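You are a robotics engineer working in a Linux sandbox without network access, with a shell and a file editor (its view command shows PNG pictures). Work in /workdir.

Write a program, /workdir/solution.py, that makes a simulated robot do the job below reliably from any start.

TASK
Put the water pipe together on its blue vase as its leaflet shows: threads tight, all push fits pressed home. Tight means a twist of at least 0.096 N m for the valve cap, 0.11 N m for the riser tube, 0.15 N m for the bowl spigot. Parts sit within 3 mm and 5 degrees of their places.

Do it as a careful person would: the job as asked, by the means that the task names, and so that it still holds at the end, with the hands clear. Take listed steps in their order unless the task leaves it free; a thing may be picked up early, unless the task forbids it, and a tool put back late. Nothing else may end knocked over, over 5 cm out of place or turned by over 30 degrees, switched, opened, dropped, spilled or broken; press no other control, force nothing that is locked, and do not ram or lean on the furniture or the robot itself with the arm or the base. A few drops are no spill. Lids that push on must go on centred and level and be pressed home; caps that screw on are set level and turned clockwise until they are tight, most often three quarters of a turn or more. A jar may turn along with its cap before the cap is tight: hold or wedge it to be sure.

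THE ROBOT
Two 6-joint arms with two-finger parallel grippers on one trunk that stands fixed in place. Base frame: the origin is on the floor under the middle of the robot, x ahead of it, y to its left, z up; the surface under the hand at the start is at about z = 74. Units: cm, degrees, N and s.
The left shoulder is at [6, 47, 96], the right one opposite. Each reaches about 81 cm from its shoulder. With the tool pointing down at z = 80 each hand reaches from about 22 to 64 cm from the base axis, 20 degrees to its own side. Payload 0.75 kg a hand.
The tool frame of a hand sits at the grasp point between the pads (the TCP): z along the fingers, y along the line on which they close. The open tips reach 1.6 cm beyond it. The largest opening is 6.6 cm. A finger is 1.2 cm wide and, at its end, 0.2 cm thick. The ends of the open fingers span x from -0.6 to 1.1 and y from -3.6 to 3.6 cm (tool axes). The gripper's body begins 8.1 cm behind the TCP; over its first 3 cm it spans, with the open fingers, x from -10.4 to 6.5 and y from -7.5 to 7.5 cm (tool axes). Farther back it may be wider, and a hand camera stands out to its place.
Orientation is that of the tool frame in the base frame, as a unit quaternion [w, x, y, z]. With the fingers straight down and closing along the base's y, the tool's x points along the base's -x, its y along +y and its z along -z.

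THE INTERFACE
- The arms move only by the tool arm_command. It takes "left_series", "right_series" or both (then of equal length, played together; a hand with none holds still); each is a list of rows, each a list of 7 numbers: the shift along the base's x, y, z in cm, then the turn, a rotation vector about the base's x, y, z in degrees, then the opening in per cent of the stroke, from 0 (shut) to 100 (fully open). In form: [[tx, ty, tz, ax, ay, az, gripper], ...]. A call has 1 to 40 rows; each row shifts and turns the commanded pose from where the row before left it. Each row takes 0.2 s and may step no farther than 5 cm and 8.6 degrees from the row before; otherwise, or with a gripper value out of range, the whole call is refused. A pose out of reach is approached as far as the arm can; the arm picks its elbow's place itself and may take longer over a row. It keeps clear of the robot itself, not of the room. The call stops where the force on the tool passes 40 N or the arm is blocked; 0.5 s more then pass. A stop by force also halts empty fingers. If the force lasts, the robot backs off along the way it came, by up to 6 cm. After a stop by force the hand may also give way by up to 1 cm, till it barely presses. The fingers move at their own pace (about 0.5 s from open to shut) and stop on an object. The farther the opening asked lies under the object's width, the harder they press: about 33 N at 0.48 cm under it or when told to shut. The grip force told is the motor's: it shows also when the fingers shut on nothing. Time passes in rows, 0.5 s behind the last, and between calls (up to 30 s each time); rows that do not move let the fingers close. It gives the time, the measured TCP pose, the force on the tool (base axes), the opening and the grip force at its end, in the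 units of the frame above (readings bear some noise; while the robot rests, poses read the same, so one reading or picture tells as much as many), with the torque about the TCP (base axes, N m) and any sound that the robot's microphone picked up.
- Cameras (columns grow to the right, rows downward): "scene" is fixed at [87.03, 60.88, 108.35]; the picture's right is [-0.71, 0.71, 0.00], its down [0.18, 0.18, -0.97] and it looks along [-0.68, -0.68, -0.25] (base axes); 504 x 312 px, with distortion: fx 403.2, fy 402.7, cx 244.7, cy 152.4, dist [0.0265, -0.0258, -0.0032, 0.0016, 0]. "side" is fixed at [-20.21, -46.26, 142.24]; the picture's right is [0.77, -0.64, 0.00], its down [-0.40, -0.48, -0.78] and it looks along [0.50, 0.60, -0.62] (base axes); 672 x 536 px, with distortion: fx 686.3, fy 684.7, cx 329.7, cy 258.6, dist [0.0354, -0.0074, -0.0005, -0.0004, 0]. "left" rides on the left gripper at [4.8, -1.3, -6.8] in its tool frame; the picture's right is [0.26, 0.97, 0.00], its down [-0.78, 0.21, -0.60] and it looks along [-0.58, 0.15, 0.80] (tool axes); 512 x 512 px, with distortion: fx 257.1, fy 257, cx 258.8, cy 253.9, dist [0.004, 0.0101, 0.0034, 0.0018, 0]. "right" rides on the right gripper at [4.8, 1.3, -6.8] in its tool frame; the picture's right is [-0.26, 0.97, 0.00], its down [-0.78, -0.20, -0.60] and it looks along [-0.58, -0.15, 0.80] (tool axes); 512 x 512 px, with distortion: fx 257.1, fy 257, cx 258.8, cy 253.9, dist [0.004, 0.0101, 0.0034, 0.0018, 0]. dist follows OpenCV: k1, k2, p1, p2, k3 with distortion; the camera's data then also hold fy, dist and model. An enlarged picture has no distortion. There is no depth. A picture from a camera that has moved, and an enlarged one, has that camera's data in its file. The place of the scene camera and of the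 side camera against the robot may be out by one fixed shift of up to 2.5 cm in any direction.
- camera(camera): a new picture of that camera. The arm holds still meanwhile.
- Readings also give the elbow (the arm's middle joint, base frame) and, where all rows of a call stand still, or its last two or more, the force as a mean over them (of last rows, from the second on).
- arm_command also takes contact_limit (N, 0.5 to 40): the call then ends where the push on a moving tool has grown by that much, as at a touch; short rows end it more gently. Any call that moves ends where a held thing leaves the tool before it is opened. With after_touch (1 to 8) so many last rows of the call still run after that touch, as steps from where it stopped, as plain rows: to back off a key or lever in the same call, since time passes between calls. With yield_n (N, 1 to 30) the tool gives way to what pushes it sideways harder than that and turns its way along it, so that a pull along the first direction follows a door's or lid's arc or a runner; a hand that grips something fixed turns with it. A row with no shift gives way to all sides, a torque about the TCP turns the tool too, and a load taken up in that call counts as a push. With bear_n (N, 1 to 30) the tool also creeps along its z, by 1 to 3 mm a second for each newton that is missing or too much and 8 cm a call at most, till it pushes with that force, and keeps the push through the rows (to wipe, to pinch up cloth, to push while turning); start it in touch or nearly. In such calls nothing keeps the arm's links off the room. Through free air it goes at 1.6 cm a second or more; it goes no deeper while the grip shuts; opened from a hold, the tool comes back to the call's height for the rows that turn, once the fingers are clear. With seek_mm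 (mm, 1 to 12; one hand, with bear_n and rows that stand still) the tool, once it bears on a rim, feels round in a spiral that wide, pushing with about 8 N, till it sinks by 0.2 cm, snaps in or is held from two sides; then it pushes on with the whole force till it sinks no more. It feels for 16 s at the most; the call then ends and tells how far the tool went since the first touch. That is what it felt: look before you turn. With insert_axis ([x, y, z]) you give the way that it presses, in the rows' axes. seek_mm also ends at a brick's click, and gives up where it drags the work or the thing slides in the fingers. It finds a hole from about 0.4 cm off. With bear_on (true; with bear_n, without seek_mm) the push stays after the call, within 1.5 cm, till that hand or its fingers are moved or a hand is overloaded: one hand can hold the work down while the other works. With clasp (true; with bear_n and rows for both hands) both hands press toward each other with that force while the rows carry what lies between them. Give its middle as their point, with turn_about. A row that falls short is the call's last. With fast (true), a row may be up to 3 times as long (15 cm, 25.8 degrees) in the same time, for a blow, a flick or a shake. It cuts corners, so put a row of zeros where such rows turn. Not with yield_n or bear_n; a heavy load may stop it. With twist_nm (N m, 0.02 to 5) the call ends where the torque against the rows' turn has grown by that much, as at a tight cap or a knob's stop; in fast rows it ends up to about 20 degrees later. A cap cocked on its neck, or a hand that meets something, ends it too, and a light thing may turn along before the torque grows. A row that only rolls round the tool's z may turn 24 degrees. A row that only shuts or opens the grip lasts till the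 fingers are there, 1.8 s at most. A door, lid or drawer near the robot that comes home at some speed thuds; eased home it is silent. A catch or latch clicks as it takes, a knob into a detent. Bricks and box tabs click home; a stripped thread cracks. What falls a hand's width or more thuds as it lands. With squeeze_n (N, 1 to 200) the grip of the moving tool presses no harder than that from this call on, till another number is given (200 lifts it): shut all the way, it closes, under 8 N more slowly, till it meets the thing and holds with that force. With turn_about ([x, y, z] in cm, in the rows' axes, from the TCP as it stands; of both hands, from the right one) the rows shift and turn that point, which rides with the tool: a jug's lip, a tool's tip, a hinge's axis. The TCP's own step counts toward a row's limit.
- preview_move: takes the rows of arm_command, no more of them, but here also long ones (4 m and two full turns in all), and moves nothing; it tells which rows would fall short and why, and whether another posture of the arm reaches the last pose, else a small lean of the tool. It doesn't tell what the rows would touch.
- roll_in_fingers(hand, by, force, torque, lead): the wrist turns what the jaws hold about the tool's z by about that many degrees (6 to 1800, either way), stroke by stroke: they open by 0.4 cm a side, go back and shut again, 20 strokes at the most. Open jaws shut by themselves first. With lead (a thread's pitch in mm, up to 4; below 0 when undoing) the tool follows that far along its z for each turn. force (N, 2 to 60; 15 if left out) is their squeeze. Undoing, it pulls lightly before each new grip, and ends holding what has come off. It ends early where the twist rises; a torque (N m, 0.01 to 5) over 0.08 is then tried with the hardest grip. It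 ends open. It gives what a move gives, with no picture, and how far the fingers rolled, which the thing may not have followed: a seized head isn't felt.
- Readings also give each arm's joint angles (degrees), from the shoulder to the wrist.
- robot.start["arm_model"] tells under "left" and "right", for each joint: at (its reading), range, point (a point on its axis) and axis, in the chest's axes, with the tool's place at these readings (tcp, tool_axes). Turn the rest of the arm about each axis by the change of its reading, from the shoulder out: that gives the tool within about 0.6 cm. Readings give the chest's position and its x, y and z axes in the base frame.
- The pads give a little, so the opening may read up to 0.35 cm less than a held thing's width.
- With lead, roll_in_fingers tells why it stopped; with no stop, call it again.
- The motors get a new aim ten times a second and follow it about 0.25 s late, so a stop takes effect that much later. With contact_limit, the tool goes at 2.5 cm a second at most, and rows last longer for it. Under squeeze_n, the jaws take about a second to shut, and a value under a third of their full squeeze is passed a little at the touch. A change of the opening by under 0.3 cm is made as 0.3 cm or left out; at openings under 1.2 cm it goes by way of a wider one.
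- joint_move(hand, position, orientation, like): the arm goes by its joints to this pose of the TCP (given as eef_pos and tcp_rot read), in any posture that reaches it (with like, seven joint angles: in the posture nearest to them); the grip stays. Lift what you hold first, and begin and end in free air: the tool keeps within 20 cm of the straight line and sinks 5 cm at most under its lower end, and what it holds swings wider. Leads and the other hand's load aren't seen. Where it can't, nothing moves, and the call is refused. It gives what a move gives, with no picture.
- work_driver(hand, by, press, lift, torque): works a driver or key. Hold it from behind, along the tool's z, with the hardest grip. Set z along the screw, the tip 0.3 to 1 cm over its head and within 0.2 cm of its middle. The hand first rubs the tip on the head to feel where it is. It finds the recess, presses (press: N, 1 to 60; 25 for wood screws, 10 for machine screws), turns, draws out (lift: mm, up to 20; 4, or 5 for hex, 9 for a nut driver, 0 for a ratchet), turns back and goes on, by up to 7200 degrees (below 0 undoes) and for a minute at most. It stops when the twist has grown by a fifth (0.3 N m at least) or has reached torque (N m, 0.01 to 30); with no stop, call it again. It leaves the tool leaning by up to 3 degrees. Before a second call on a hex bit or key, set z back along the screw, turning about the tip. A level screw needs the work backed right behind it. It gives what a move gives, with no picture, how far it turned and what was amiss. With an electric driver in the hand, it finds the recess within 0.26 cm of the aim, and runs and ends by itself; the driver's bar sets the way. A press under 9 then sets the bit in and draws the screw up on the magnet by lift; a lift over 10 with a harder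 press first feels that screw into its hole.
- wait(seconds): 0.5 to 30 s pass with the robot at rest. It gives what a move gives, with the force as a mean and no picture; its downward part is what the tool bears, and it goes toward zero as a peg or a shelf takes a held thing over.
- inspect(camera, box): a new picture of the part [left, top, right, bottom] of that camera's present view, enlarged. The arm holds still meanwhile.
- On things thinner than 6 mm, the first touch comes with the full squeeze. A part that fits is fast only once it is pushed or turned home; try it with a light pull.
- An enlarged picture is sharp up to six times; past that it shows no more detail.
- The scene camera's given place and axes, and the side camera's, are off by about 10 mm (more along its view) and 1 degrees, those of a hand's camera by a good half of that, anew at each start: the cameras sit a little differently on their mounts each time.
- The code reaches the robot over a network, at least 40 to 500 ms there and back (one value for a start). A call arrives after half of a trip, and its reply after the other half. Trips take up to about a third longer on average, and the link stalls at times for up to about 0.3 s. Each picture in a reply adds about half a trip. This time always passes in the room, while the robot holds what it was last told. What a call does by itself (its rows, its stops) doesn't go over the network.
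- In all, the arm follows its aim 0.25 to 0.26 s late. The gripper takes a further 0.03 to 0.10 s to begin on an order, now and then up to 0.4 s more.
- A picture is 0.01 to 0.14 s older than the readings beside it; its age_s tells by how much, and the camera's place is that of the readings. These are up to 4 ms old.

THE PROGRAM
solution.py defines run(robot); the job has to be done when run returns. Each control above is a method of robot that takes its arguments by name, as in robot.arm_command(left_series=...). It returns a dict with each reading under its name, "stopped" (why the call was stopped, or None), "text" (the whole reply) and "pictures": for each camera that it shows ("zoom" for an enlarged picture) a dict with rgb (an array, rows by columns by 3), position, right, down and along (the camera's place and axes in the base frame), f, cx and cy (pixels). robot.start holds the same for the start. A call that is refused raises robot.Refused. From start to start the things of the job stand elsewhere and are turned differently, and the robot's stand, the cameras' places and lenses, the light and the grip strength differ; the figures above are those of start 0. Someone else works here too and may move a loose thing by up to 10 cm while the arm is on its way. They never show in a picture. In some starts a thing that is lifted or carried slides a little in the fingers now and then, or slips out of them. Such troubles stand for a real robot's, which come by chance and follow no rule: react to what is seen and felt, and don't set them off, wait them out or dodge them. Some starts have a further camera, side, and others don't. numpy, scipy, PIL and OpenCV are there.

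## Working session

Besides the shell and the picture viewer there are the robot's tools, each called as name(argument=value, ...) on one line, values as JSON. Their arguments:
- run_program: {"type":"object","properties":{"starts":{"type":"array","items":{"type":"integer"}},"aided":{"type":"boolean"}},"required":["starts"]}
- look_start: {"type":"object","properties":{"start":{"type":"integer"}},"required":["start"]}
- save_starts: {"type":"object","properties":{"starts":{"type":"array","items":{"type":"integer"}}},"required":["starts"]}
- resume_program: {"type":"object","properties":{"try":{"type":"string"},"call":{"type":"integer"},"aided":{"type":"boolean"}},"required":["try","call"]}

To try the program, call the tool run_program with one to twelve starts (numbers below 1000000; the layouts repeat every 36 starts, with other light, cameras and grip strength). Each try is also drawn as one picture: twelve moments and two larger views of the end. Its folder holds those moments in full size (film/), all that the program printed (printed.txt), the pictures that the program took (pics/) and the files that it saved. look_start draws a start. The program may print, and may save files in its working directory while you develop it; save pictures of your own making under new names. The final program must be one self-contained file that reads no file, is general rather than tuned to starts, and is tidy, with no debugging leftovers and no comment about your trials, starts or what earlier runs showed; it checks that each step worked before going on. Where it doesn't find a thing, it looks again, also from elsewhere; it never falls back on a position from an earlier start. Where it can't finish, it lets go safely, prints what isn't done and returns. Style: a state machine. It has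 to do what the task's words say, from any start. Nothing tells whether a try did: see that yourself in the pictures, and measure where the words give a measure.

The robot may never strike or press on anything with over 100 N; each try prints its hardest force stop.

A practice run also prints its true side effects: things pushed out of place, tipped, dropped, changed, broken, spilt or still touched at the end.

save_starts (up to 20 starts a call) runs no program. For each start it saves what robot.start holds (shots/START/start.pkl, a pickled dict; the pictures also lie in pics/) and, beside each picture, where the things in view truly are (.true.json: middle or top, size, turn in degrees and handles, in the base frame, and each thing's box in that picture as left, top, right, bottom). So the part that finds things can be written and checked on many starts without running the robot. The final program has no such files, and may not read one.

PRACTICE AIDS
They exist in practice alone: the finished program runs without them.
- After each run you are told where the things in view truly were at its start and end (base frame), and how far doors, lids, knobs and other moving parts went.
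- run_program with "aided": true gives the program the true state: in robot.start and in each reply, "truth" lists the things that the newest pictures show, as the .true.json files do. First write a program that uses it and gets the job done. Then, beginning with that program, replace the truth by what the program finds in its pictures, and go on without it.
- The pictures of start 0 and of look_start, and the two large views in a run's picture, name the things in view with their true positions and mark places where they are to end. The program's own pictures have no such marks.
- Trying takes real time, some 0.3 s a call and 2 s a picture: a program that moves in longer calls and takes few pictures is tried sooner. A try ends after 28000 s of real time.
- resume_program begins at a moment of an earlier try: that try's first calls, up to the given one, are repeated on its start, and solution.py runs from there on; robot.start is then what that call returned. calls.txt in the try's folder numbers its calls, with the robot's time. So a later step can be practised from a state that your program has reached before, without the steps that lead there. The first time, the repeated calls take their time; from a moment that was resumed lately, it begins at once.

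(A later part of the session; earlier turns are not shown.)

run_program(starts=[0,3,28,14,21,12,29,32,35,19], aided=true)

```text
start 0: the program ran to its end; ended at 3155 s after 1527 calls; force stops 0; side effects: none; picture: runs/038_start0/film.png
truly, at the start (base frame, cm): water pipe vase middle [49.4, 4.5, 79.2], turned 179.0 degrees; valve ball middle [38.5, 20.5, 76.8], turned -90.0 degrees; brass collar middle [50.8, 15.8, 75.3], turned -3.0 degrees; green stem bead middle [22.6, -15.4, 75.5], turned 27.0 degrees; coal dish middle [48.0, -20.4, 74.8], turned -86.0 degrees; coal lid middle [27.4, -26.0, 75.6], turned 111.0 degrees; large white seal middle [23.0, 21.6, 75.2], turned 116.0 degrees; water pipe hub middle [34.6, 3.4, 76.6], turned 83.0 degrees; valve cap middle [25.0, 13.7, 75.0], turned 55.0 degrees; small black seal middle [53.9, 22.8, 74.9], turned -12.0 degrees; hose spigot middle [26.8, 2.8, 74.9], turned 163.0 degrees; riser tube middle [46.7, 30.1, 75.0], turned 163.0 degrees; bowl spigot middle [35.3, -6.7, 75.4], turned -5.0 degrees; orange bowl seal middle [28.2, -7.3, 75.0], turned 17.0 degrees; clay pipe head middle [30.3, -16.6, 76.6], turned -99.0 degrees; water pipe leaflet middle [68.0, 2.5, 87.3], turned -93.0 degrees
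truly, at the end (base frame, cm): water pipe vase middle [34.9, -14.5, 79.2], turned -26.0 degrees; valve ball middle [36.6, -18.2, 88.2], turned -74.0 degrees; brass collar middle [34.8, -14.5, 90.5], turned -82.0 degrees; green stem bead middle [34.9, -14.5, 93.3], turned -66.0 degrees; coal dish middle [34.9, -14.5, 95.6], turned -159.0 degrees; coal lid middle [34.8, -14.5, 103.4], turned 37.0 degrees; large white seal middle [34.9, -14.5, 84.1], turned -73.0 degrees; water pipe hub middle [34.9, -14.5, 83.0], turned 116.0 degrees; valve cap middle [36.7, -18.2, 88.6], turned 76.0 degrees; small black seal middle [33.0, -10.8, 88.9], turned 16.0 degrees; hose spigot middle [33.0, -10.8, 90.6], turned 3.0 degrees; riser tube middle [34.9, -14.5, 91.8], turned -172.0 degrees; bowl spigot middle [34.9, -14.5, 96.5], turned 8.0 degrees; orange bowl seal middle [34.9, -14.5, 97.4], turned -148.0 degrees; clay pipe head middle [34.9, -14.5, 99.8], turned -142.0 degrees; dome stud middle [27.9, 46.6, 76.8], turned -90.0 degrees

start 3: the simulator could not run this start; take another

start 28: the program ran to its end; ended at 2216 s after 1167 calls; force stops 0; side effects: none; picture: runs/038_start28/film.png
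truly, at the start (base frame, cm): water pipe vase middle [40.5, 7.0, 79.2], turned -90.0 degrees; valve ball middle [38.5, 25.5, 76.8], turned -90.0 degrees; brass collar middle [51.3, 3.6, 75.3], turned 1.0 degrees; green stem bead middle [28.1, -5.5, 75.5], turned 31.0 degrees; coal dish middle [50.2, -9.0, 74.8], turned -115.0 degrees; coal lid middle [26.4, 2.7, 75.6], turned 174.0 degrees; large white seal middle [32.5, 21.1, 75.2], turned -124.0 degrees; water pipe hub middle [46.5, 25.5, 80.3], turned -90.0 degrees; valve cap middle [25.3, 22.8, 75.0], turned -54.0 degrees; small black seal middle [57.1, 27.8, 74.9], turned -174.0 degrees; hose spigot middle [31.3, 13.3, 74.9], turned 38.0 degrees; riser tube middle [55.0, 13.5, 75.0], turned -11.0 degrees; bowl spigot middle [26.2, 29.2, 75.4], turned -26.0 degrees; orange bowl seal middle [36.6, -6.5, 75.0], turned -92.0 degrees; clay pipe head middle [29.5, -20.1, 76.6], turned -139.0 degrees; dome stud middle [27.9, 51.6, 76.8], turned -90.0 degrees
truly, at the end (base frame, cm): water pipe vase middle [38.5, 8.5, 79.2], turned -80.0 degrees; valve ball middle [41.1, 11.7, 88.2], turned 16.0 degrees; brass collar middle [38.6, 8.4, 90.5], turned -37.0 degrees; green stem bead middle [38.6, 8.4, 93.3], turned 7.0 degrees; coal dish middle [38.6, 8.5, 95.6], turned -78.0 degrees; coal lid middle [26.4, 2.7, 75.6], turned 174.0 degrees; large white seal middle [38.6, 8.4, 84.1], turned -49.0 degrees; water pipe hub middle [38.6, 8.4, 83.0], turned -128.0 degrees; valve cap middle [41.1, 11.7, 88.6], turned -153.0 degrees; small black seal middle [36.1, 5.2, 88.9], turned -138.0 degrees; hose spigot middle [36.1, 5.2, 90.6], turned -17.0 degrees; riser tube middle [38.6, 8.4, 91.8], turned 35.0 degrees; bowl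 spigot middle [38.6, 8.4, 96.5], turned 37.0 degrees; orange bowl seal middle [38.6, 8.4, 97.4], turned -128.0 degrees; clay pipe head middle [38.6, 8.4, 100.6], turned -163.0 degrees; dome stud middle [27.9, 51.6, 76.8], turned -90.0 degrees

start 14: the program ran to its end; ended at 2452 s after 1311 calls; force stops 0; side effects: none; picture: runs/038_start14/film.png
truly, at the start (base frame, cm): water pipe vase middle [41.0, -2.2, 79.2], turned -91.0 degrees; valve ball middle [38.5, 15.5, 76.8], turned -90.0 degrees; brass collar middle [21.4, -4.7, 75.3], turned 87.0 degrees; green stem bead middle [24.5, -27.3, 75.5], turned 17.0 degrees; coal dish middle [44.4, -21.5, 74.8], turned -94.0 degrees; coal lid middle [54.7, -5.7, 75.6], turned -130.0 degrees; large white seal middle [32.3, -16.0, 75.2], turned -53.0 degrees; water pipe hub middle [50.9, 20.7, 76.6], turned 44.0 degrees; valve cap middle [33.0, 27.8, 75.0], turned -21.0 degrees; small black seal middle [56.2, 7.4, 74.9], turned 79.0 degrees; hose spigot middle [30.3, -4.7, 74.9], turned -175.0 degrees; riser tube middle [41.2, 29.0, 75.0], turned 81.0 degrees; bowl spigot middle [51.4, 7.2, 75.4], turned 55.0 degrees; orange bowl seal middle [24.6, -18.2, 75.0], turned -38.0 degrees; clay pipe head middle [32.6, -25.0, 76.6], turned -38.0 degrees; oak cap rail middle [40.5, 34.9, 75.3], turned 0.0 degrees
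truly, at the end (base frame, cm): water pipe vase middle [34.3, -6.3, 79.2], turned -163.0 degrees; valve ball middle [36.5, -9.9, 88.2], turned -154.0 degrees; brass collar middle [34.2, -6.4, 90.5], turned -16.0 degrees; green stem bead middle [34.3, -6.4, 93.3], turned 155.0 degrees; coal dish middle [34.3, -6.4, 95.6], turned -146.0 degrees; coal lid middle [34.2, -6.4, 103.4], turned -148.0 degrees; large white seal middle [34.3, -6.4, 84.1], turned -136.0 degrees; water pipe hub middle [34.3, -6.4, 83.0], turned 122.0 degrees; valve cap middle [36.4, -9.9, 88.6], turned 163.0 degrees; small black seal middle [32.1, -2.9, 88.9], turned 33.0 degrees; hose spigot middle [32.1, -2.9, 90.6], turned 113.0 degrees; riser tube middle [34.3, -6.4, 91.8], turned 15.0 degrees; bowl spigot middle [34.3, -6.4, 96.5], turned -54.0 degrees; orange bowl seal middle [34.3, -6.4, 97.4], turned -118.0 degrees; clay pipe head middle [34.2, -6.4, 99.9], turned 39.0 degrees; dome stud middle [27.9, 41.6, 76.8], turned -90.0 degrees

start 21: the program ran to its end; ended at 2707 s after 1236 calls; force stops 0; side effects: none; picture: runs/038_start21/film.png
truly, at the start (base frame, cm): water pipe vase middle [46.0, -12.5, 79.2], turned -92.0 degrees; valve ball middle [43.5, 5.5, 76.8], turned -90.0 degrees; brass collar middle [36.6, 1.0, 75.3], turned 157.0 degrees; green stem bead middle [26.0, -20.1, 75.5], turned 101.0 degrees; coal dish middle [56.1, -29.5, 74.8], turned -19.0 degrees; coal lid middle [35.2, -24.8, 75.6], turned 5.0 degrees; large white seal middle [34.3, -5.6, 75.2], turned -1.0 degrees; water pipe hub middle [57.6, 9.6, 76.6], turned -162.0 degrees; valve cap middle [30.0, 1.4, 75.0], turned 6.0 degrees; small black seal middle [28.7, 16.7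, 74.9], turned -98.0 degrees; hose spigot middle [51.2, -2.6, 74.9], turned 15.0 degrees; riser tube middle [26.5, 6.8, 75.0], turned -136.0 degrees; bowl spigot middle [56.2, -15.9, 75.4], turned -137.0 degrees; orange bowl seal middle [35.8, -42.6, 75.0], turned 135.0 degrees; clay pipe head middle [33.8, -35.1, 76.6], turned -83.0 degrees; dome stud middle [28.1, 31.6, 76.8], turned -90.0 degrees
truly, at the end (base frame, cm): water pipe vase middle [41.8, -13.0, 79.2], turned 70.0 degrees; valve ball middle [44.0, -16.6, 88.2], turned -85.0 degrees; brass collar middle [41.9, -13.0, 90.5], turned -117.0 degrees; green stem bead middle [41.9, -13.0, 93.3], turned -130.0 degrees; coal dish middle [41.9, -13.0, 95.6], turned -41.0 degrees; coal lid middle [41.8, -13.1, 103.4], turned -25.0 degrees; large white seal middle [41.9, -13.0, 84.1], turned 91.0 degrees; water pipe hub middle [41.9, -13.0, 83.0], turned 121.0 degrees; valve cap middle [44.0, -16.5, 88.6], turned -106.0 degrees; small black seal middle [39.8, -9.5, 88.9], turned 1.0 degrees; hose spigot middle [39.8, -9.5, 90.6], turned 141.0 degrees; riser tube middle [41.9, -13.0, 91.8], turned 32.0 degrees; bowl spigot middle [41.9, -13.0, 96.5], turned 157.0 degrees; orange bowl seal middle [41.9, -13.0, 97.4], turned -45.0 degrees; clay pipe head middle [41.9, -13.0, 99.8], turned 0.0 degrees; dome stud middle [28.1, 43.0, 76.8], turned -90.0 degrees

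start 12: the program ran to its end; ended at 2448 s after 1321 calls; force stops 1, the hardest at 40 N; side effects: none; picture: runs/038_start12/film.png
truly, at the start (base frame, cm): water pipe vase middle [44.7, -2.4, 79.2], turned -96.0 degrees; valve ball middle [43.5, 15.5, 76.8], turned -90.0 degrees; brass collar middle [31.7, -11.4, 75.3], turned 81.0 degrees; green stem bead middle [46.1, -22.3, 75.5], turned -28.0 degrees; coal dish middle [57.0, -22.2, 74.8], turned 174.0 degrees; coal lid middle [29.1, -25.7, 75.6], turned -122.0 degrees; large white seal middle [64.9, 26.1, 75.2], turned 36.0 degrees; water pipe hub middle [57.8, 8.1, 76.6], turned -131.0 degrees; valve cap middle [39.1, -13.6, 75.0], turned 71.0 degrees; small black seal middle [33.4, -5.5, 74.9], turned 3.0 degrees; hose spigot middle [44.6, 10.9, 75.7], turned 94.0 degrees; riser tube middle [61.1, -1.7, 75.0], turned -3.0 degrees; bowl spigot middle [33.8, -17.5, 75.4], turned -109.0 degrees; orange bowl seal middle [31.7, 17.7, 75.0], turned 13.0 degrees; clay pipe head middle [59.4, -10.3, 76.6], turned 73.0 degrees; oak cap rail middle [45.5, 34.9, 75.3], turned 0.0 degrees
truly, at the end (base frame, cm): water pipe vase middle [40.3, -12.9, 79.2], turned -46.0 degrees; valve ball middle [42.2, -16.5, 88.2], turned 169.0 degrees; brass collar middle [40.3, -12.9, 90.5], turned -176.0 degrees; green stem bead middle [40.3, -12.8, 93.3], turned -29.0 degrees; coal dish middle [40.3, -12.8, 95.6], turned 137.0 degrees; coal lid middle [40.3, -12.9, 103.4], turned 175.0 degrees; large white seal middle [40.3, -12.9, 84.1], turned 99.0 degrees; water pipe hub middle [40.3, -12.9, 83.0], turned 118.0 degrees; valve cap middle [42.2, -16.5, 88.6], turned 49.0 degrees; small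 black seal middle [38.4, -9.2, 88.9], turned 26.0 degrees; hose spigot middle [38.4, -9.2, 90.6], turned 118.0 degrees; riser tube middle [40.3, -12.9, 91.8], turned 146.0 degrees; bowl spigot middle [40.3, -12.9, 96.5], turned -87.0 degrees; orange bowl seal middle [40.3, -12.9, 97.4], turned 98.0 degrees; clay pipe head middle [40.3, -12.9, 99.8], turned 19.0 degrees; dome stud middle [28.1, 41.6, 76.8], turned -90.0 degrees

start 29: the program ran to its end; ended at 2440 s after 1385 calls; force stops 1, the hardest at 40 N; side effects: none; picture: runs/038_start29/film.png
truly, at the start (base frame, cm): water pipe vase middle [55.9, 1.8, 79.2], turned -89.0 degrees; valve ball middle [53.5, 20.5, 76.8], turned -90.0 degrees; brass collar middle [44.1, 18.3, 75.3], turned -44.0 degrees; green stem bead middle [42.3, -15.0, 75.5], turned -5.0 degrees; coal dish middle [67.6, -16.0, 74.8], turned 179.0 degrees; coal lid middle [52.5, -11.6, 75.6], turned 9.0 degrees; large white seal middle [35.5, 13.6, 75.2], turned -151.0 degrees; water pipe hub middle [72.7, 20.2, 76.6], turned -85.0 degrees; valve cap middle [36.7, 23.8, 75.0], turned -93.0 degrees; small black seal middle [41.0, 28.6, 74.9], turned -147.0 degrees; hose spigot middle [37.8, 34.0, 74.9], turned -15.0 degrees; riser tube middle [66.0, 18.9, 78.2], turned 38.0 degrees; bowl spigot middle [49.5, 11.5, 75.7], turned -9.0 degrees; orange bowl seal middle [38.4, -4.5, 75.0], turned 5.0 degrees; clay pipe head middle [49.7, -23.2, 76.6], turned -109.0 degrees; dome stud middle [38.1, 46.6, 76.8], turned -90.0 degrees
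truly, at the end (base frame, cm): water pipe vase middle [40.8, 17.1, 79.2], turned 164.0 degrees; valve ball middle [43.1, 20.5, 88.2], turned -98.0 degrees; brass collar middle [40.8, 17.1, 90.5], turned 145.0 degrees; green stem bead middle [40.8, 17.1, 93.3], turned -77.0 degrees; coal dish middle [40.8, 17.1, 95.6], turned -119.0 degrees; coal lid middle [40.8, 17.0, 103.4], turned 36.0 degrees; large white seal middle [40.8, 17.1, 84.1], turned 178.0 degrees; water pipe hub middle [40.8, 17.1, 83.0], turned -123.0 degrees; valve cap middle [43.0, 20.5, 88.6], turned -44.0 degrees; small black seal middle [38.5, 13.7, 88.9], turned -7.0 degrees; hose spigot middle [38.5, 13.7, 90.6], turned 132.0 degrees; riser tube middle [40.8, 17.1, 91.8], turned 18.0 degrees; bowl spigot middle [40.8, 17.1, 96.5], turned -41.0 degrees; orange bowl seal middle [40.8, 17.1, 97.4], turned 16.0 degrees; clay pipe head middle [40.8, 17.1, 99.8], turned -66.0 degrees; dome stud middle [38.1, 46.6, 76.8], turned -90.0 degrees

start 32: the program ran to its end; ended at 2824 s after 1266 calls; force stops 0; side effects: none; picture: runs/038_start32/film.png
truly, at the start (base frame, cm): water pipe vase middle [47.4, 3.0, 79.2], turned -46.0 degrees; valve ball middle [38.5, 20.5, 76.8], turned -90.0 degrees; brass collar middle [23.4, -17.1, 75.3], turned -71.0 degrees; green stem bead middle [29.6, -10.4, 75.5], turned 77.0 degrees; coal dish middle [51.0, -14.4, 74.8], turned 167.0 degrees; coal lid middle [30.9, -19.8, 75.6], turned 79.0 degrees; large white seal middle [32.5, -2.9, 75.2], turned -34.0 degrees; water pipe hub middle [46.5, 20.5, 80.3], turned -90.0 degrees; valve cap middle [38.5, 35.3, 75.0], turned -174.0 degrees; small black seal middle [30.4,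 9.3, 74.9], turned -153.0 degrees; hose spigot middle [26.8, 26.3, 74.9], turned -9.0 degrees; riser tube middle [30.0, 20.0, 75.0], turned -75.0 degrees; bowl spigot middle [55.3, 17.7, 75.4], turned 59.0 degrees; orange bowl seal middle [23.4, 15.4, 75.0], turned 78.0 degrees; clay pipe head middle [39.7, -23.7, 76.6], turned 89.0 degrees; oak cap rail middle [40.5, 39.9, 75.3], turned 0.0 degrees
truly, at the end (base frame, cm): water pipe vase middle [38.8, -12.7, 79.2], turned -149.0 degrees; valve ball middle [40.8, -16.3, 88.2], turned 16.0 degrees; brass collar middle [38.9, -12.6, 90.5], turned -92.0 degrees; green stem bead middle [38.9, -12.7, 93.3], turned -118.0 degrees; coal dish middle [38.9, -12.6, 95.6], turned 135.0 degrees; coal lid middle [38.8, -12.8, 103.4], turned 75.0 degrees; large white seal middle [38.8, -12.7, 84.1], turned -117.0 degrees; water pipe hub middle [38.8, -12.7, 83.0], turned 118.0 degrees; valve cap middle [40.8, -16.3, 88.6], turned -52.0 degrees; small black seal middle [36.9, -9.1, 88.9], turned -138.0 degrees; hose spigot middle [36.9, -9.1, 90.6], turned 121.0 degrees; riser tube middle [38.8, -12.7, 91.8], turned 89.0 degrees; bowl spigot middle [38.8, -12.7, 96.5], turned 90.0 degrees; orange bowl seal middle [38.8, -12.7, 97.4], turned 58.0 degrees; clay pipe head middle [38.8, -12.7, 99.8], turned 83.0 degrees; dome stud middle [27.9, 46.6, 76.8], turned -90.0 degrees

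start 35: the program ran to its end; ended at 2444 s after 1228 calls; force stops 0; side effects: none; picture: runs/038_start35/film.png
truly, at the start (base frame, cm): water pipe vase middle [51.9, -4.7, 79.2], turned -18.0 degrees; valve ball middle [43.5, 15.5, 76.8], turned -90.0 degrees; brass collar middle [25.6, 0.2, 75.3], turned -136.0 degrees; green stem bead middle [35.5, 9.6, 75.5], turned -172.0 degrees; coal dish middle [60.5, -23.7, 74.8], turned 157.0 degrees; coal lid middle [38.9, -20.5, 75.6], turned -163.0 degrees; large white seal middle [60.3, 7.7, 75.2], turned -90.0 degrees; water pipe hub middle [54.8, 19.8, 76.6], turned 68.0 degrees; valve cap middle [53.9, 6.5, 75.0], turned -131.0 degrees; small black seal middle [32.8, 25.3, 74.9], turned 129.0 degrees; hose spigot middle [42.4, 27.2, 74.9], turned 4.0 degrees; riser tube middle [37.1, -6.1, 75.0], turned 145.0 degrees; bowl spigot middle [32.9, 17.5, 75.4], turned 6.0 degrees; orange bowl seal middle [28.2, 9.9, 75.0], turned 12.0 degrees; clay pipe head middle [28.5, -10.1, 76.6], turned 105.0 degrees; dome stud middle [32.9, 41.6, 76.8], turned -90.0 degrees
truly, at the end (base frame, cm): water pipe vase middle [41.3, -13.3, 79.2], turned 39.0 degrees; valve ball middle [43.2, -17.0, 88.2], turned -57.0 degrees; brass collar middle [41.3, -13.3, 90.5], turned -138.0 degrees; green stem bead middle [41.3, -13.4, 93.3], turned -157.0 degrees; coal dish middle [41.3, -13.3, 95.6], turned 30.0 degrees; coal lid middle [41.2, -13.4, 103.4], turned 139.0 degrees; large white seal middle [41.3, -13.4, 84.1], turned -93.0 degrees; water pipe hub middle [41.3, -13.4, 83.0], turned 118.0 degrees; valve cap middle [43.2, -17.0, 88.6], turned 167.0 degrees; small black seal middle [39.4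, -9.7, 88.9], turned 13.0 degrees; hose spigot middle [39.4, -9.7, 90.6], turned 118.0 degrees; riser tube middle [41.3, -13.4, 91.8], turned 82.0 degrees; bowl spigot middle [41.3, -13.4, 96.5], turned -40.0 degrees; orange bowl seal middle [41.3, -13.4, 97.4], turned -30.0 degrees; clay pipe head middle [41.3, -13.4, 99.8], turned 107.0 degrees; dome stud middle [28.1, 41.6, 76.8], turned -90.0 degrees

start 19: the program ran to its end; ended at 1441 s after 734 calls; force stops 0; side effects: none; picture: runs/038_start19/film.png
truly, at the start (base frame, cm): water pipe vase middle [48.9, -13.0, 79.2], turned -90.0 degrees; valve ball middle [48.5, 15.5, 76.8], turned -90.0 degrees; brass collar middle [41.3, -27.8, 75.3], turned -97.0 degrees; green stem bead middle [44.6, -1.8, 75.5], turned -103.0 degrees; coal dish middle [54.4, -28.6, 74.8], turned -6.0 degrees; coal lid middle [62.2, -6.9, 75.6], turned 149.0 degrees; large white seal middle [60.2, 28.5, 75.2], turned -100.0 degrees; water pipe hub middle [65.7, 8.3, 76.6], turned -143.0 degrees; valve cap middle [31.2, 13.0, 75.0], turned -118.0 degrees; small black seal middle [35.1, -4.6, 74.9], turned -106.0 degrees; hose spigot middle [43.5, 13.7, 74.9], turned 38.0 degrees; riser tube middle [34.9, 19.4, 75.0], turned -57.0 degrees; bowl spigot middle [37.2, 11.2, 75.4], turned 65.0 degrees; orange bowl seal middle [40.6, 5.4, 75.0], turned -98.0 degrees; clay pipe head middle [36.5, -19.4, 76.6], turned -111.0 degrees; oak cap rail middle [50.5, 34.9, 75.3], turned 0.0 degrees
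truly, at the end (base frame, cm): water pipe vase middle [43.4, -11.6, 79.2], turned -82.0 degrees; valve ball middle [48.5, 15.5, 76.8], turned -90.0 degrees; brass collar middle [41.3, -27.8, 75.3], turned -97.0 degrees; green stem bead middle [44.6, -1.8, 75.5], turned -103.0 degrees; coal dish middle [54.4, -28.6, 74.8], turned -6.0 degrees; coal lid middle [62.2, -6.9, 75.6], turned 149.0 degrees; large white seal middle [43.4, -11.6, 84.2], turned -110.0 degrees; water pipe hub middle [64.7, 11.4, 79.2], turned -137.0 degrees; valve cap middle [31.2, 13.0, 75.0], turned -118.0 degrees; small black seal middle [35.1, -4.6, 74.9], turned -106.0 degrees; hose spigot middle [43.5, 13.7, 74.9], turned 38.0 degrees; riser tube middle [34.9, 19.4, 75.0], turned -57.0 degrees; bowl spigot middle [37.2, 11.2, 75.4], turned 65.0 degrees; orange bowl seal middle [40.6, 5.4, 75.0], turned -98.0 degrees; clay pipe head middle [36.5, -19.4, 76.6], turned -111.0 degrees; dome stud middle [33.1, 45.4, 76.8], turned -90.0 degrees
```

```bash
cd /workdir/dev; W=140 ./ov 038 | awk '/N m\./{printf "  %s",$0; next} {printf "\n%s",$0}'
```

```text
== 0: 1525 STATE finish  3138s cpu 439 281M
214 In 'choose': the white seal was not found.
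253 In 'take': the head was not seen where it should be.  674 valve cap 0.21 N m.
768 In 'take': the riser slipped out of the left hand.  1008 riser 0.32 N m.
1267 In 'screw': the right hand met something on its way.  1375 bowl spigot 0.25 N m.
1395 The bowl spigot sits in its place, but one of the push fits was not heard to snap home.
1527 The water pipe is put together.
== 12: 1319 STATE finish  2432s cpu 329 285M
274 In 'fit': the left arm was stopped: stopped in row 7 (left hand): the force on the tool passed its limit at 40 N; the commanded pose is   536 valve cap 0.19 N m.  857 riser 0.26 N m.  1146 bowl spigot 0.30 N m.
1209 In 'take': the head was not seen where it should be.
1321 The water pipe is put together.
== 14: 1309 STATE finish  2437s cpu 365 309M  544 valve cap 0.34 N m.
657 In 'fit': the riser did not go in.  873 riser 0.19 N m.  1151 bowl spigot 0.37 N m.
1172 The bowl spigot sits in its place, but one of the push fits was not heard to snap home.
1271 In 'take': the lid was not seen where it should be.
1311 The water pipe is put together.
== 19: 732 STATE finish hub 1429s cpu 549 240M
176 In 'set_down': the white seal slipped out of the left hand.
324 In 'tug': the hub was not found.
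380 In 'choose': the hub was not found.
435 In 'choose': the hub was not found.
492 In 'choose': the hub was not found.
554 In 'choose': the hub was not found.
614 In 'choose': the hub was not found.
672 In 'choose': the hub was not found.
732 In 'choose': the hub was not found.
734 Not done: hub, ball, black seal, valve cap, hose spigot, riser, collar, bead, dish, bowl spigot, orange seal, head, lid
== 21: 1234 STATE finish  2690s cpu 316 277M  473 valve cap 0.21 N m.  786 riser 0.22 N m.  1074 bowl spigot 0.48 N m.
1095 The bowl spigot sits in its place, but one of the push fits was not heard to snap home.
1195 In 'take': the lid was not seen where it should be.
1236 The water pipe is put together.
== 28: 1165 STATE finish head 2196s cpu 378 284M
334 In 'take': the valve cap was not seen where it should be.  468 valve cap 0.32 N m.  745 riser 0.18 N m.  1032 bowl spigot 0.33 N m.
1141 In 'press': neither hand can get at the head from above.
1144 In 'press': neither hand can get at the head from above.
1147 In 'press': neither hand can get at the head from above.
1150 In 'press': neither hand can get at the head from above.
1153 In 'press': neither hand can get at the head from above.
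1156 In 'press': neither hand can get at the head from above.
1159 In 'press': neither hand can get at the head from above.
1162 In 'press': neither hand can get at the head from above.
1165 In 'press': neither hand can get at the head from above.
1167 Not done: head, lid
== 29: 1383 STATE finish  2424s cpu 369 270M
197 In 'take': the bowl spigot slipped out of the right hand.
251 In 'set_down': the left arm was stopped: stopped in row 8 (left hand): the force on the tool passed its limit at 40 N; the commanded pos  590 valve cap 0.38 N m.  914 riser 0.30 N m.  1206 bowl spigot 0.32 N m.
1290 The orange seal sits in its place, but one of the push fits was not heard to snap home.
1385 The water pipe is put together.
== 3: 171 STATE choose white seal 206s cpu 26366 229M
== 32: 1264 STATE finish  2806s cpu 332 296M  473 valve cap 0.32 N m.
572 In 'fit': the left hand met something on its way.  796 riser 0.36 N m.
831 The riser sits in its place, but one of the push fits was not heard to snap home.  1121 bowl spigot 0.35 N m.
1134 In 'take': the orange seal was not seen where it should be.
1266 The water pipe is put together.
== 35: 1226 STATE finish  2427s cpu 303 284M
211 In 'fit': the hub slipped out of the left hand.  507 valve cap 0.30 N m.  799 riser 0.32 N m.  1068 bowl spigot 0.39 N m.
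1090 The bowl spigot sits in its place, but one of the push fits was not heard to snap home.
1228 The water pipe is put together.
```

```bash
cd /workdir/dev; ps aux --sort=-%cpu | head -4 | cut -c1-150; ls -la ../runs/038_start3/log.txt; grep -n "STATE\|ERRAND\|PRINT" ../runs/038_start3/log.txt | head -40 | cut -c1-130; tail -4 ../runs/038_start3/log.txt
```

```text
USER       PID %CPU %MEM    VSZ   RSS TTY      STAT START   TIME COMMAND
root     20709  0.6  0.0      0     0 ?        I    11:04   0:00 [kworker/0:0-virtio_vsock]
root     20710  0.3  0.0      0     0 ?        I    11:04   0:00 [kworker/1:0-virtio_vsock]
-rw-r--r-- 1 agent agent 41290249 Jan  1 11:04 ../runs/038_start3/log.txt
1:0 STATE survey white seal 0s cpu 0 99M
47:154 STATE arrange white seal 166s cpu 66 229M
48:154 STATE choose white seal 166s cpu 66 229M
49:154 STATE make_site white seal 166s cpu 66 229M
50:154 ERRAND right riser 16.58 [34.   -1.15 75.89] [0. 1.] tilts 46.91 45.52
51:154 STATE take white seal 166s cpu 72 229M
61:163 STATE carry white seal 188s cpu 73 229M
62:163 ERRAND right riser 4.2 [33.   -0.15 75.89] [-0.01  0.91] tilts 47.37 46.16
63:163 STATE set_down white seal 188s cpu 73 229M
72:171 STATE choose white seal 206s cpu 74 229M
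73:171 STATE make_site white seal 206s cpu 74 229M
74:171 STATE choose white seal 206s cpu 77 229M
75:171 STATE make_site white seal 206s cpu 77 229M
76:171 STATE choose white seal 206s cpu 77 229M
77:171 STATE make_site white seal 206s cpu 77 229M
78:171 STATE choose white seal 206s cpu 77 229M
79:171 STATE make_site white seal 206s cpu 77 229M
80:171 STATE choose white seal 206s cpu 77 229M
81:171 STATE make_site white seal 206s cpu 78 229M
82:171 STATE choose white seal 206s cpu 78 229M
83:171 STATE make_site white seal 206s cpu 78 229M
84:171 STATE choose white seal 206s cpu 78 229M
85:171 STATE make_site white seal 206s cpu 78 229M
86:171 STATE choose white seal 206s cpu 78 229M
87:171 STATE make_site white seal 206s cpu 78 229M
88:171 STATE choose white seal 206s cpu 78 229M
89:171 STATE make_site white seal 206s cpu 78 229M
90:171 STATE choose white seal 206s cpu 78 229M
91:171 STATE make_site white seal 206s cpu 78 229M
92:171 STATE choose white seal 206s cpu 78 229M
93:171 STATE make_site white seal 206s cpu 78 229M
94:171 STATE choose white seal 206s cpu 78 229M
95:171 STATE make_site white seal 206s cpu 78 229M
96:171 STATE choose white seal 206s cpu 78 229M
97:171 STATE make_site white seal 206s cpu 78 229M
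98:171 STATE choose white seal 206s cpu 78 229M
99:171 STATE make_site white seal 206s cpu 78 229M
100:171 STATE choose white seal 206s cpu 78 229M
101:171 STATE make_site white seal 206s cpu 78 229M
102:171 STATE choose white seal 206s cpu 78 229M
171 STATE make_site white seal 206s cpu 26366 229M
171 STATE choose white seal 206s cpu 26366 229M
171 STATE make_site white seal 206s cpu 26366 229M
171 STATE choose white seal 206s cpu 26366 229M
```

```bash
cd /workdir/dev; head -80 ../runs/038_start3/log.txt > /tmp/l3 && mv /tmp/l3 ../runs/038_start3/log.txt; ls -l --time-style=+%H:%M ../runs/038_start*/log.txt ../runs/038_start0/ck_0000* | awk '{printf "%s %s | ",$6,$7}' | sed 's/..\/runs\/038_//g; s/.log.txt//g'; echo; for s in 0 14 21 29 32 35 12 28; do echo; echo == $s; awk '/STATE steady riser/{on=1} on' ../runs/038_start$s/log.txt | grep "heard\|STATE \(press\|screw\|fit\)\|not heard" | sed -e 's/\[[^]]*\] F /F/; s/ [0-9]*s cpu.*//; s/ w .*{/ {/' -e "s/STATE //g; s/    \. arm_//g; s/'heard': //g; s/ miss.*//; s/PRINT.*/MISSING/; s/, 'stops.*//" | awk '{printf "%s | ", $0}'; done
```

```text
03:17 start0/ck_0000_survey.pkl | 04:34 start0 | 04:22 start12 | 04:24 start14 | 03:55 start19 | 04:28 start21 | 04:21 start28 | 04:23 start29 | 11:07 start3 | 04:28 start32 | 04:23 start35 | 

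== 0
829 screw riser | 1064 fit collar | 1103 fit bead | 1138 fit dish | 1180 fit bowl spigot | 1217 screw bowl spigot | 1281 screw bowl spigot | 1309 r 3  F[8.1 6.  0.9] Mz 0.07 {'pop'} | 1378 press bowl spigot | 1395 MISSING | 1405 fit orange seal | 1427 press orange seal | 1438 r 4  F[ 1.3  0.4 11.9] Mz 0.03 {'snap'} | 1455 fit head | 1480 press head | 1489 r 4  F[ 3.7  3.  19. ] Mz 0.03 {'snap'} | 1503 fit lid | 
== 14
698 screw riser | 892 fit collar | 926 fit bead | 963 fit dish | 999 fit bowl spigot | 1028 screw bowl spigot | 1042 r 3  F[-4.3 -6.8  1.2] Mz 0.09 {'pop'} | 1154 press bowl spigot | 1172 MISSING | 1182 fit orange seal | 1208 press orange seal | 1216 r 4  F[ 1.2  2.  14.5] Mz 0.0 {'snap'} | 1230 fit head | 1251 press head | 1262 r 3  F[ 5.2  8.  19.9] Mz 0.03 {'snap'} | 1288 fit lid | 
== 21
614 screw riser | 803 fit collar | 841 fit bead | 879 fit dish | 916 fit bowl spigot | 945 screw bowl spigot | 998 r 3  F[-0.7 -0.9  7.8] Mz 0.11 {'pop'} | 1077 press bowl spigot | 1095 MISSING | 1104 fit orange seal | 1128 press orange seal | 1137 r 4  F[-3.5 -3.6 18.3] Mz 0.05 {'snap'} | 1155 fit head | 1177 press head | 1187 r 3  F[ 3.2  2.6 16.4] Mz 0.03 {'snap'} | 1212 fit lid | 
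== 29
752 screw riser | 929 fit collar | 968 fit bead | 1012 fit dish | 1048 fit bowl spigot | 1081 screw bowl spigot | 1224 fit orange seal | 1248 press orange seal | 1259 l 4  F[ 0.5 -1.  19.9] Mz -0.04 {'snap, pop'} | 1263 press orange seal | 1274 press orange seal | 1290 MISSING | 1299 fit head | 1325 press head | 1334 l 4  F[ 3.8 -2.1 19.3] Mz 0.0 {'snap'} | 1351 fit lid | 
== 32
621 screw riser | 799 press riser | 810 press riser | 831 MISSING | 842 fit collar | 877 fit bead | 911 fit dish | 951 fit bowl spigot | 983 screw bowl spigot | 1152 fit orange seal | 1173 press orange seal | 1180 r 4  F[ 3.1  2.5 17.7] Mz -0.04 {'snap'} | 1195 fit head | 1217 press head | 1227 r 3  F[ 4.6  5.3 21. ] Mz 0.08 {'snap'} | 1240 fit lid | 
== 35
628 screw riser | 818 fit collar | 851 fit bead | 884 fit dish | 924 fit bowl spigot | 952 screw bowl spigot | 1032 r 4  F[-5.2 -4.2  3.4] Mz 0.11 {'pop'} | 1071 press bowl spigot | 1090 MISSING | 1102 fit orange seal | 1124 press orange seal | 1134 r 4  F[ 4.9  4.1 19.3] Mz -0.04 {'snap'} | 1151 fit head | 1175 press head | 1185 r 3  F[ 4.   4.4 15.2] Mz 0.0 {'snap'} | 1201 fit lid | 
== 12
652 screw riser | 876 fit collar | 910 fit bead | 945 fit dish | 989 fit bowl spigot | 1017 screw bowl spigot | 1163 fit orange seal | 1185 press orange seal | 1197 r 4  F[ 0.1  0.5 22.6] Mz -0.04 {'snap'} | 1227 fit head | 1247 press head | 1261 r 3  F[ 4.7  4.5 18.3] Mz 0.0 {'snap, pop'} | 1262 r 9  F[-0.2 -0.7 -1.9] Mz 0.04 {'snap'} | 1263 press head | 1293 fit lid | 
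== 28
578 screw riser | 765 fit collar | 803 fit bead | 840 fit dish | 879 fit bowl spigot | 910 screw bowl spigot | 1014 l 3  F[-9.2  9.1  7.9] Mz 0.08 {'pop'} | 1034 r 1  F[-1.2 -0.1  0.8] Mz 0.01 {'snap'} | 1035 press bowl spigot | 1065 fit orange seal | 1089 press orange seal | 1098 l 4  F[ 0.7 -0.9 20.4] Mz 0.02 {'snap'} | 1114 fit head | 1141 press head | 1144 press head | 1147 press head | 1150 press head | 1153 press head | 1156 press head | 1159 press head | 1162 press head | 1165 press head | 
```

```bash
cd /workdir/dev; for s in 14 32; do echo == $s; grep "heard\| Z " ../runs/038_start$s/log.txt | sed -e 's/\[[^]]*\] F /F/; s/ w .*{/ {/; s/ball [^ ]* //; s/vase [^ ]* //; s/colla [^ ]* //; s/bead [^ ]* //; s/dish [^ ]* //' | awk '{k=$0; sub(/^[0-9]+/,"",k); if(k!=p) print; p=k}' | cut -c1-230; done
```

```text
== 14
240    . arm_ r 4  F[-1.3 -0.2 24.1] Mz 0.04 {'heard': 'snap'}
243   Z white 82.9/84.2/85.4
307    . arm_ r 4  F[ 4.   6.5 26.2] Mz -0.04 {'heard': 'snap'}
310   Z white 82.9/84.2/85.4 hub 76.9/83.0/89.0
396    . arm_ r 5  F[ 1.1  4.1 17.8] Mz -0.01 {'heard': 'snap, pop'}
404   Z white 83.0/84.3/85.5 hub 77.0/83.1/89.1 black 88.1/89.0/89.9
412    . arm_ r 4  F[-0.8 -0.5 20.9] Mz -0.01 {'heard': 'snap'}
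415   Z white 82.9/84.2/85.4 hub 76.9/83.0/89.0 black 88.0/88.9/89.8
592    . arm_ r 5  F[ 3.1  6.8 12.1] Mz 0.02 {'heard': 'pop'}
594    . arm_ r 4  F[ 4.5  8.5 23.9] Mz 0.06 {'heard': 'snap'}
601   Z white 83.0/84.3/85.5 hub 77.0/83.1/89.1 valve 87.7/88.7/89.7 black 88.1/89.0/89.9 hose  88.7/90.7/92.8
609    . arm_ r 4  F[ 3.3  3.2 24.4] Mz -0.02 {'heard': 'snap'}
612   Z white 82.9/84.2/85.4 hub 76.9/83.0/89.0 valve 87.6/88.6/89.6 black 88.0/88.9/89.8 hose  88.5/90.6/92.6
1042    . arm_ r 3  F[-4.3 -6.8  1.2] Mz 0.09 {'heard': 'pop'}
1065   Z white 82.9/84.2/85.4 hub 76.9/83.0/89.1 valve 87.6/88.6/89.7 black 88.0/88.9/89.8 hose  88.5/90.6/92.6 riser 87.6/91.8/96.0 bowl  95.4/96.8/98.2
1095   Z white 82.9/84.2/85.4 hub 76.9/83.0/89.0 valve 87.6/88.6/89.6 black 88.0/88.9/89.8 hose  88.5/90.6/92.6 riser 87.6/91.8/96.0 bowl  95.3/96.7/98.1
1172 PRINT The bowl spigot sits in its place, but one of the push fits was not heard to snap home.
1216    . arm_ r 4  F[ 1.2  2.  14.5] Mz 0.0 {'heard': 'snap'}
1219   Z white 82.9/84.1/85.4 hub 76.9/83.0/89.0 valve 87.6/88.6/89.6 black 88.0/88.9/89.8 hose  88.5/90.6/92.6 riser 87.6/91.8/96.0 bowl  95.1/96.5/97.9 orang 96.4/97.4/98.4
1262    . arm_ r 3  F[ 5.2  8.  19.9] Mz 0.03 {'heard': 'snap'}
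1265   Z white 82.9/84.1/85.4 hub 76.9/83.0/89.0 valve 87.6/88.6/89.6 black 88.0/88.9/89.8 hose  88.5/90.6/92.6 riser 87.6/91.8/96.0 bowl  95.1/96.5/97.9 orang 96.4/97.4/98.4 head 97.2/99.9/102.6
== 32
158    . arm_ r 4  F[-1.3 -0.3 15.6] Mz 0.03 {'heard': 'snap'}
161   Z white 82.9/84.2/85.4
208    . arm_ r 4  F[ 2.5  3.  24.6] Mz -0.04 {'heard': 'snap'}
211   Z white 82.9/84.2/85.4 hub 76.9/83.0/89.0
315    . arm_ r 4  F[ 1.9  3.6 17. ] Mz -0.01 {'heard': 'snap, pop'}
321   Z white 83.0/84.3/85.5 hub 77.0/83.1/89.1 black 88.1/89.0/89.9
327    . arm_ r 4  F[-1.5  0.  18.4] Mz 0.0 {'heard': 'snap'}
330   Z white 82.9/84.2/85.4 hub 76.9/83.0/89.0 black 88.0/88.9/89.8
523    . arm_ r 4  F[-0.9  1.  12.4] Mz 0.0 {'heard': 'pop'}
525    . arm_ r 4  F[-0.2  3.7 24.6] Mz -0.02 {'heard': 'snap'}
531   Z white 83.0/84.3/85.5 hub 77.0/83.1/89.1 valve 87.7/88.7/89.7 black 88.1/89.0/89.9 hose  88.7/90.7/92.8
537    . arm_ r 4  F[-0.7  0.3 19.2] Mz 0.05 {'heard': 'snap'}
540   Z white 82.9/84.2/85.4 hub 76.9/83.0/89.0 valve 87.6/88.6/89.6 black 88.0/88.9/89.8 hose  88.5/90.6/92.6
573    . arm_ l 5  F[ 3.8 -6.8 -5.3] Mz 0.03 {'heard': 'pop'} miss [ -2.3   2.7 -18.6]
575   Z white 83.0/84.3/85.5 hub 77.0/83.1/89.1 valve 87.7/88.7/89.7 black 88.1/89.0/89.9 hose  88.7/90.7/92.8 riser 80.6/84.1/87.6
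578   Z white 83.0/84.3/85.5 hub 77.0/83.1/89.1 valve 87.7/88.7/89.7 black 88.1/89.0/89.9 hose  88.7/90.7/92.8 riser 80.4/83.9/87.3
831 PRINT The riser sits in its place, but one of the push fits was not heard to snap home.
1180    . arm_ r 4  F[ 3.1  2.5 17.7] Mz -0.04 {'heard': 'snap'}
1183   Z white 82.9/84.1/85.4 hub 76.9/83.0/89.0 valve 87.6/88.6/89.6 black 88.0/88.9/89.8 hose  88.5/90.6/92.6 riser 87.6/91.8/96.0 bowl  95.1/96.5/97.9 orang 96.4/97.4/98.4
1227    . arm_ r 3  F[ 4.6  5.3 21. ] Mz 0.08 {'heard': 'snap'}
1230   Z white 82.9/84.1/85.4 hub 76.9/83.0/89.0 valve 87.6/88.6/89.6 black 88.0/88.9/89.8 hose  88.5/90.6/92.6 riser 87.6/91.8/96.0 bowl  95.1/96.5/97.9 orang 96.4/97.4/98.4 head 97.2/99.8/102.4
```

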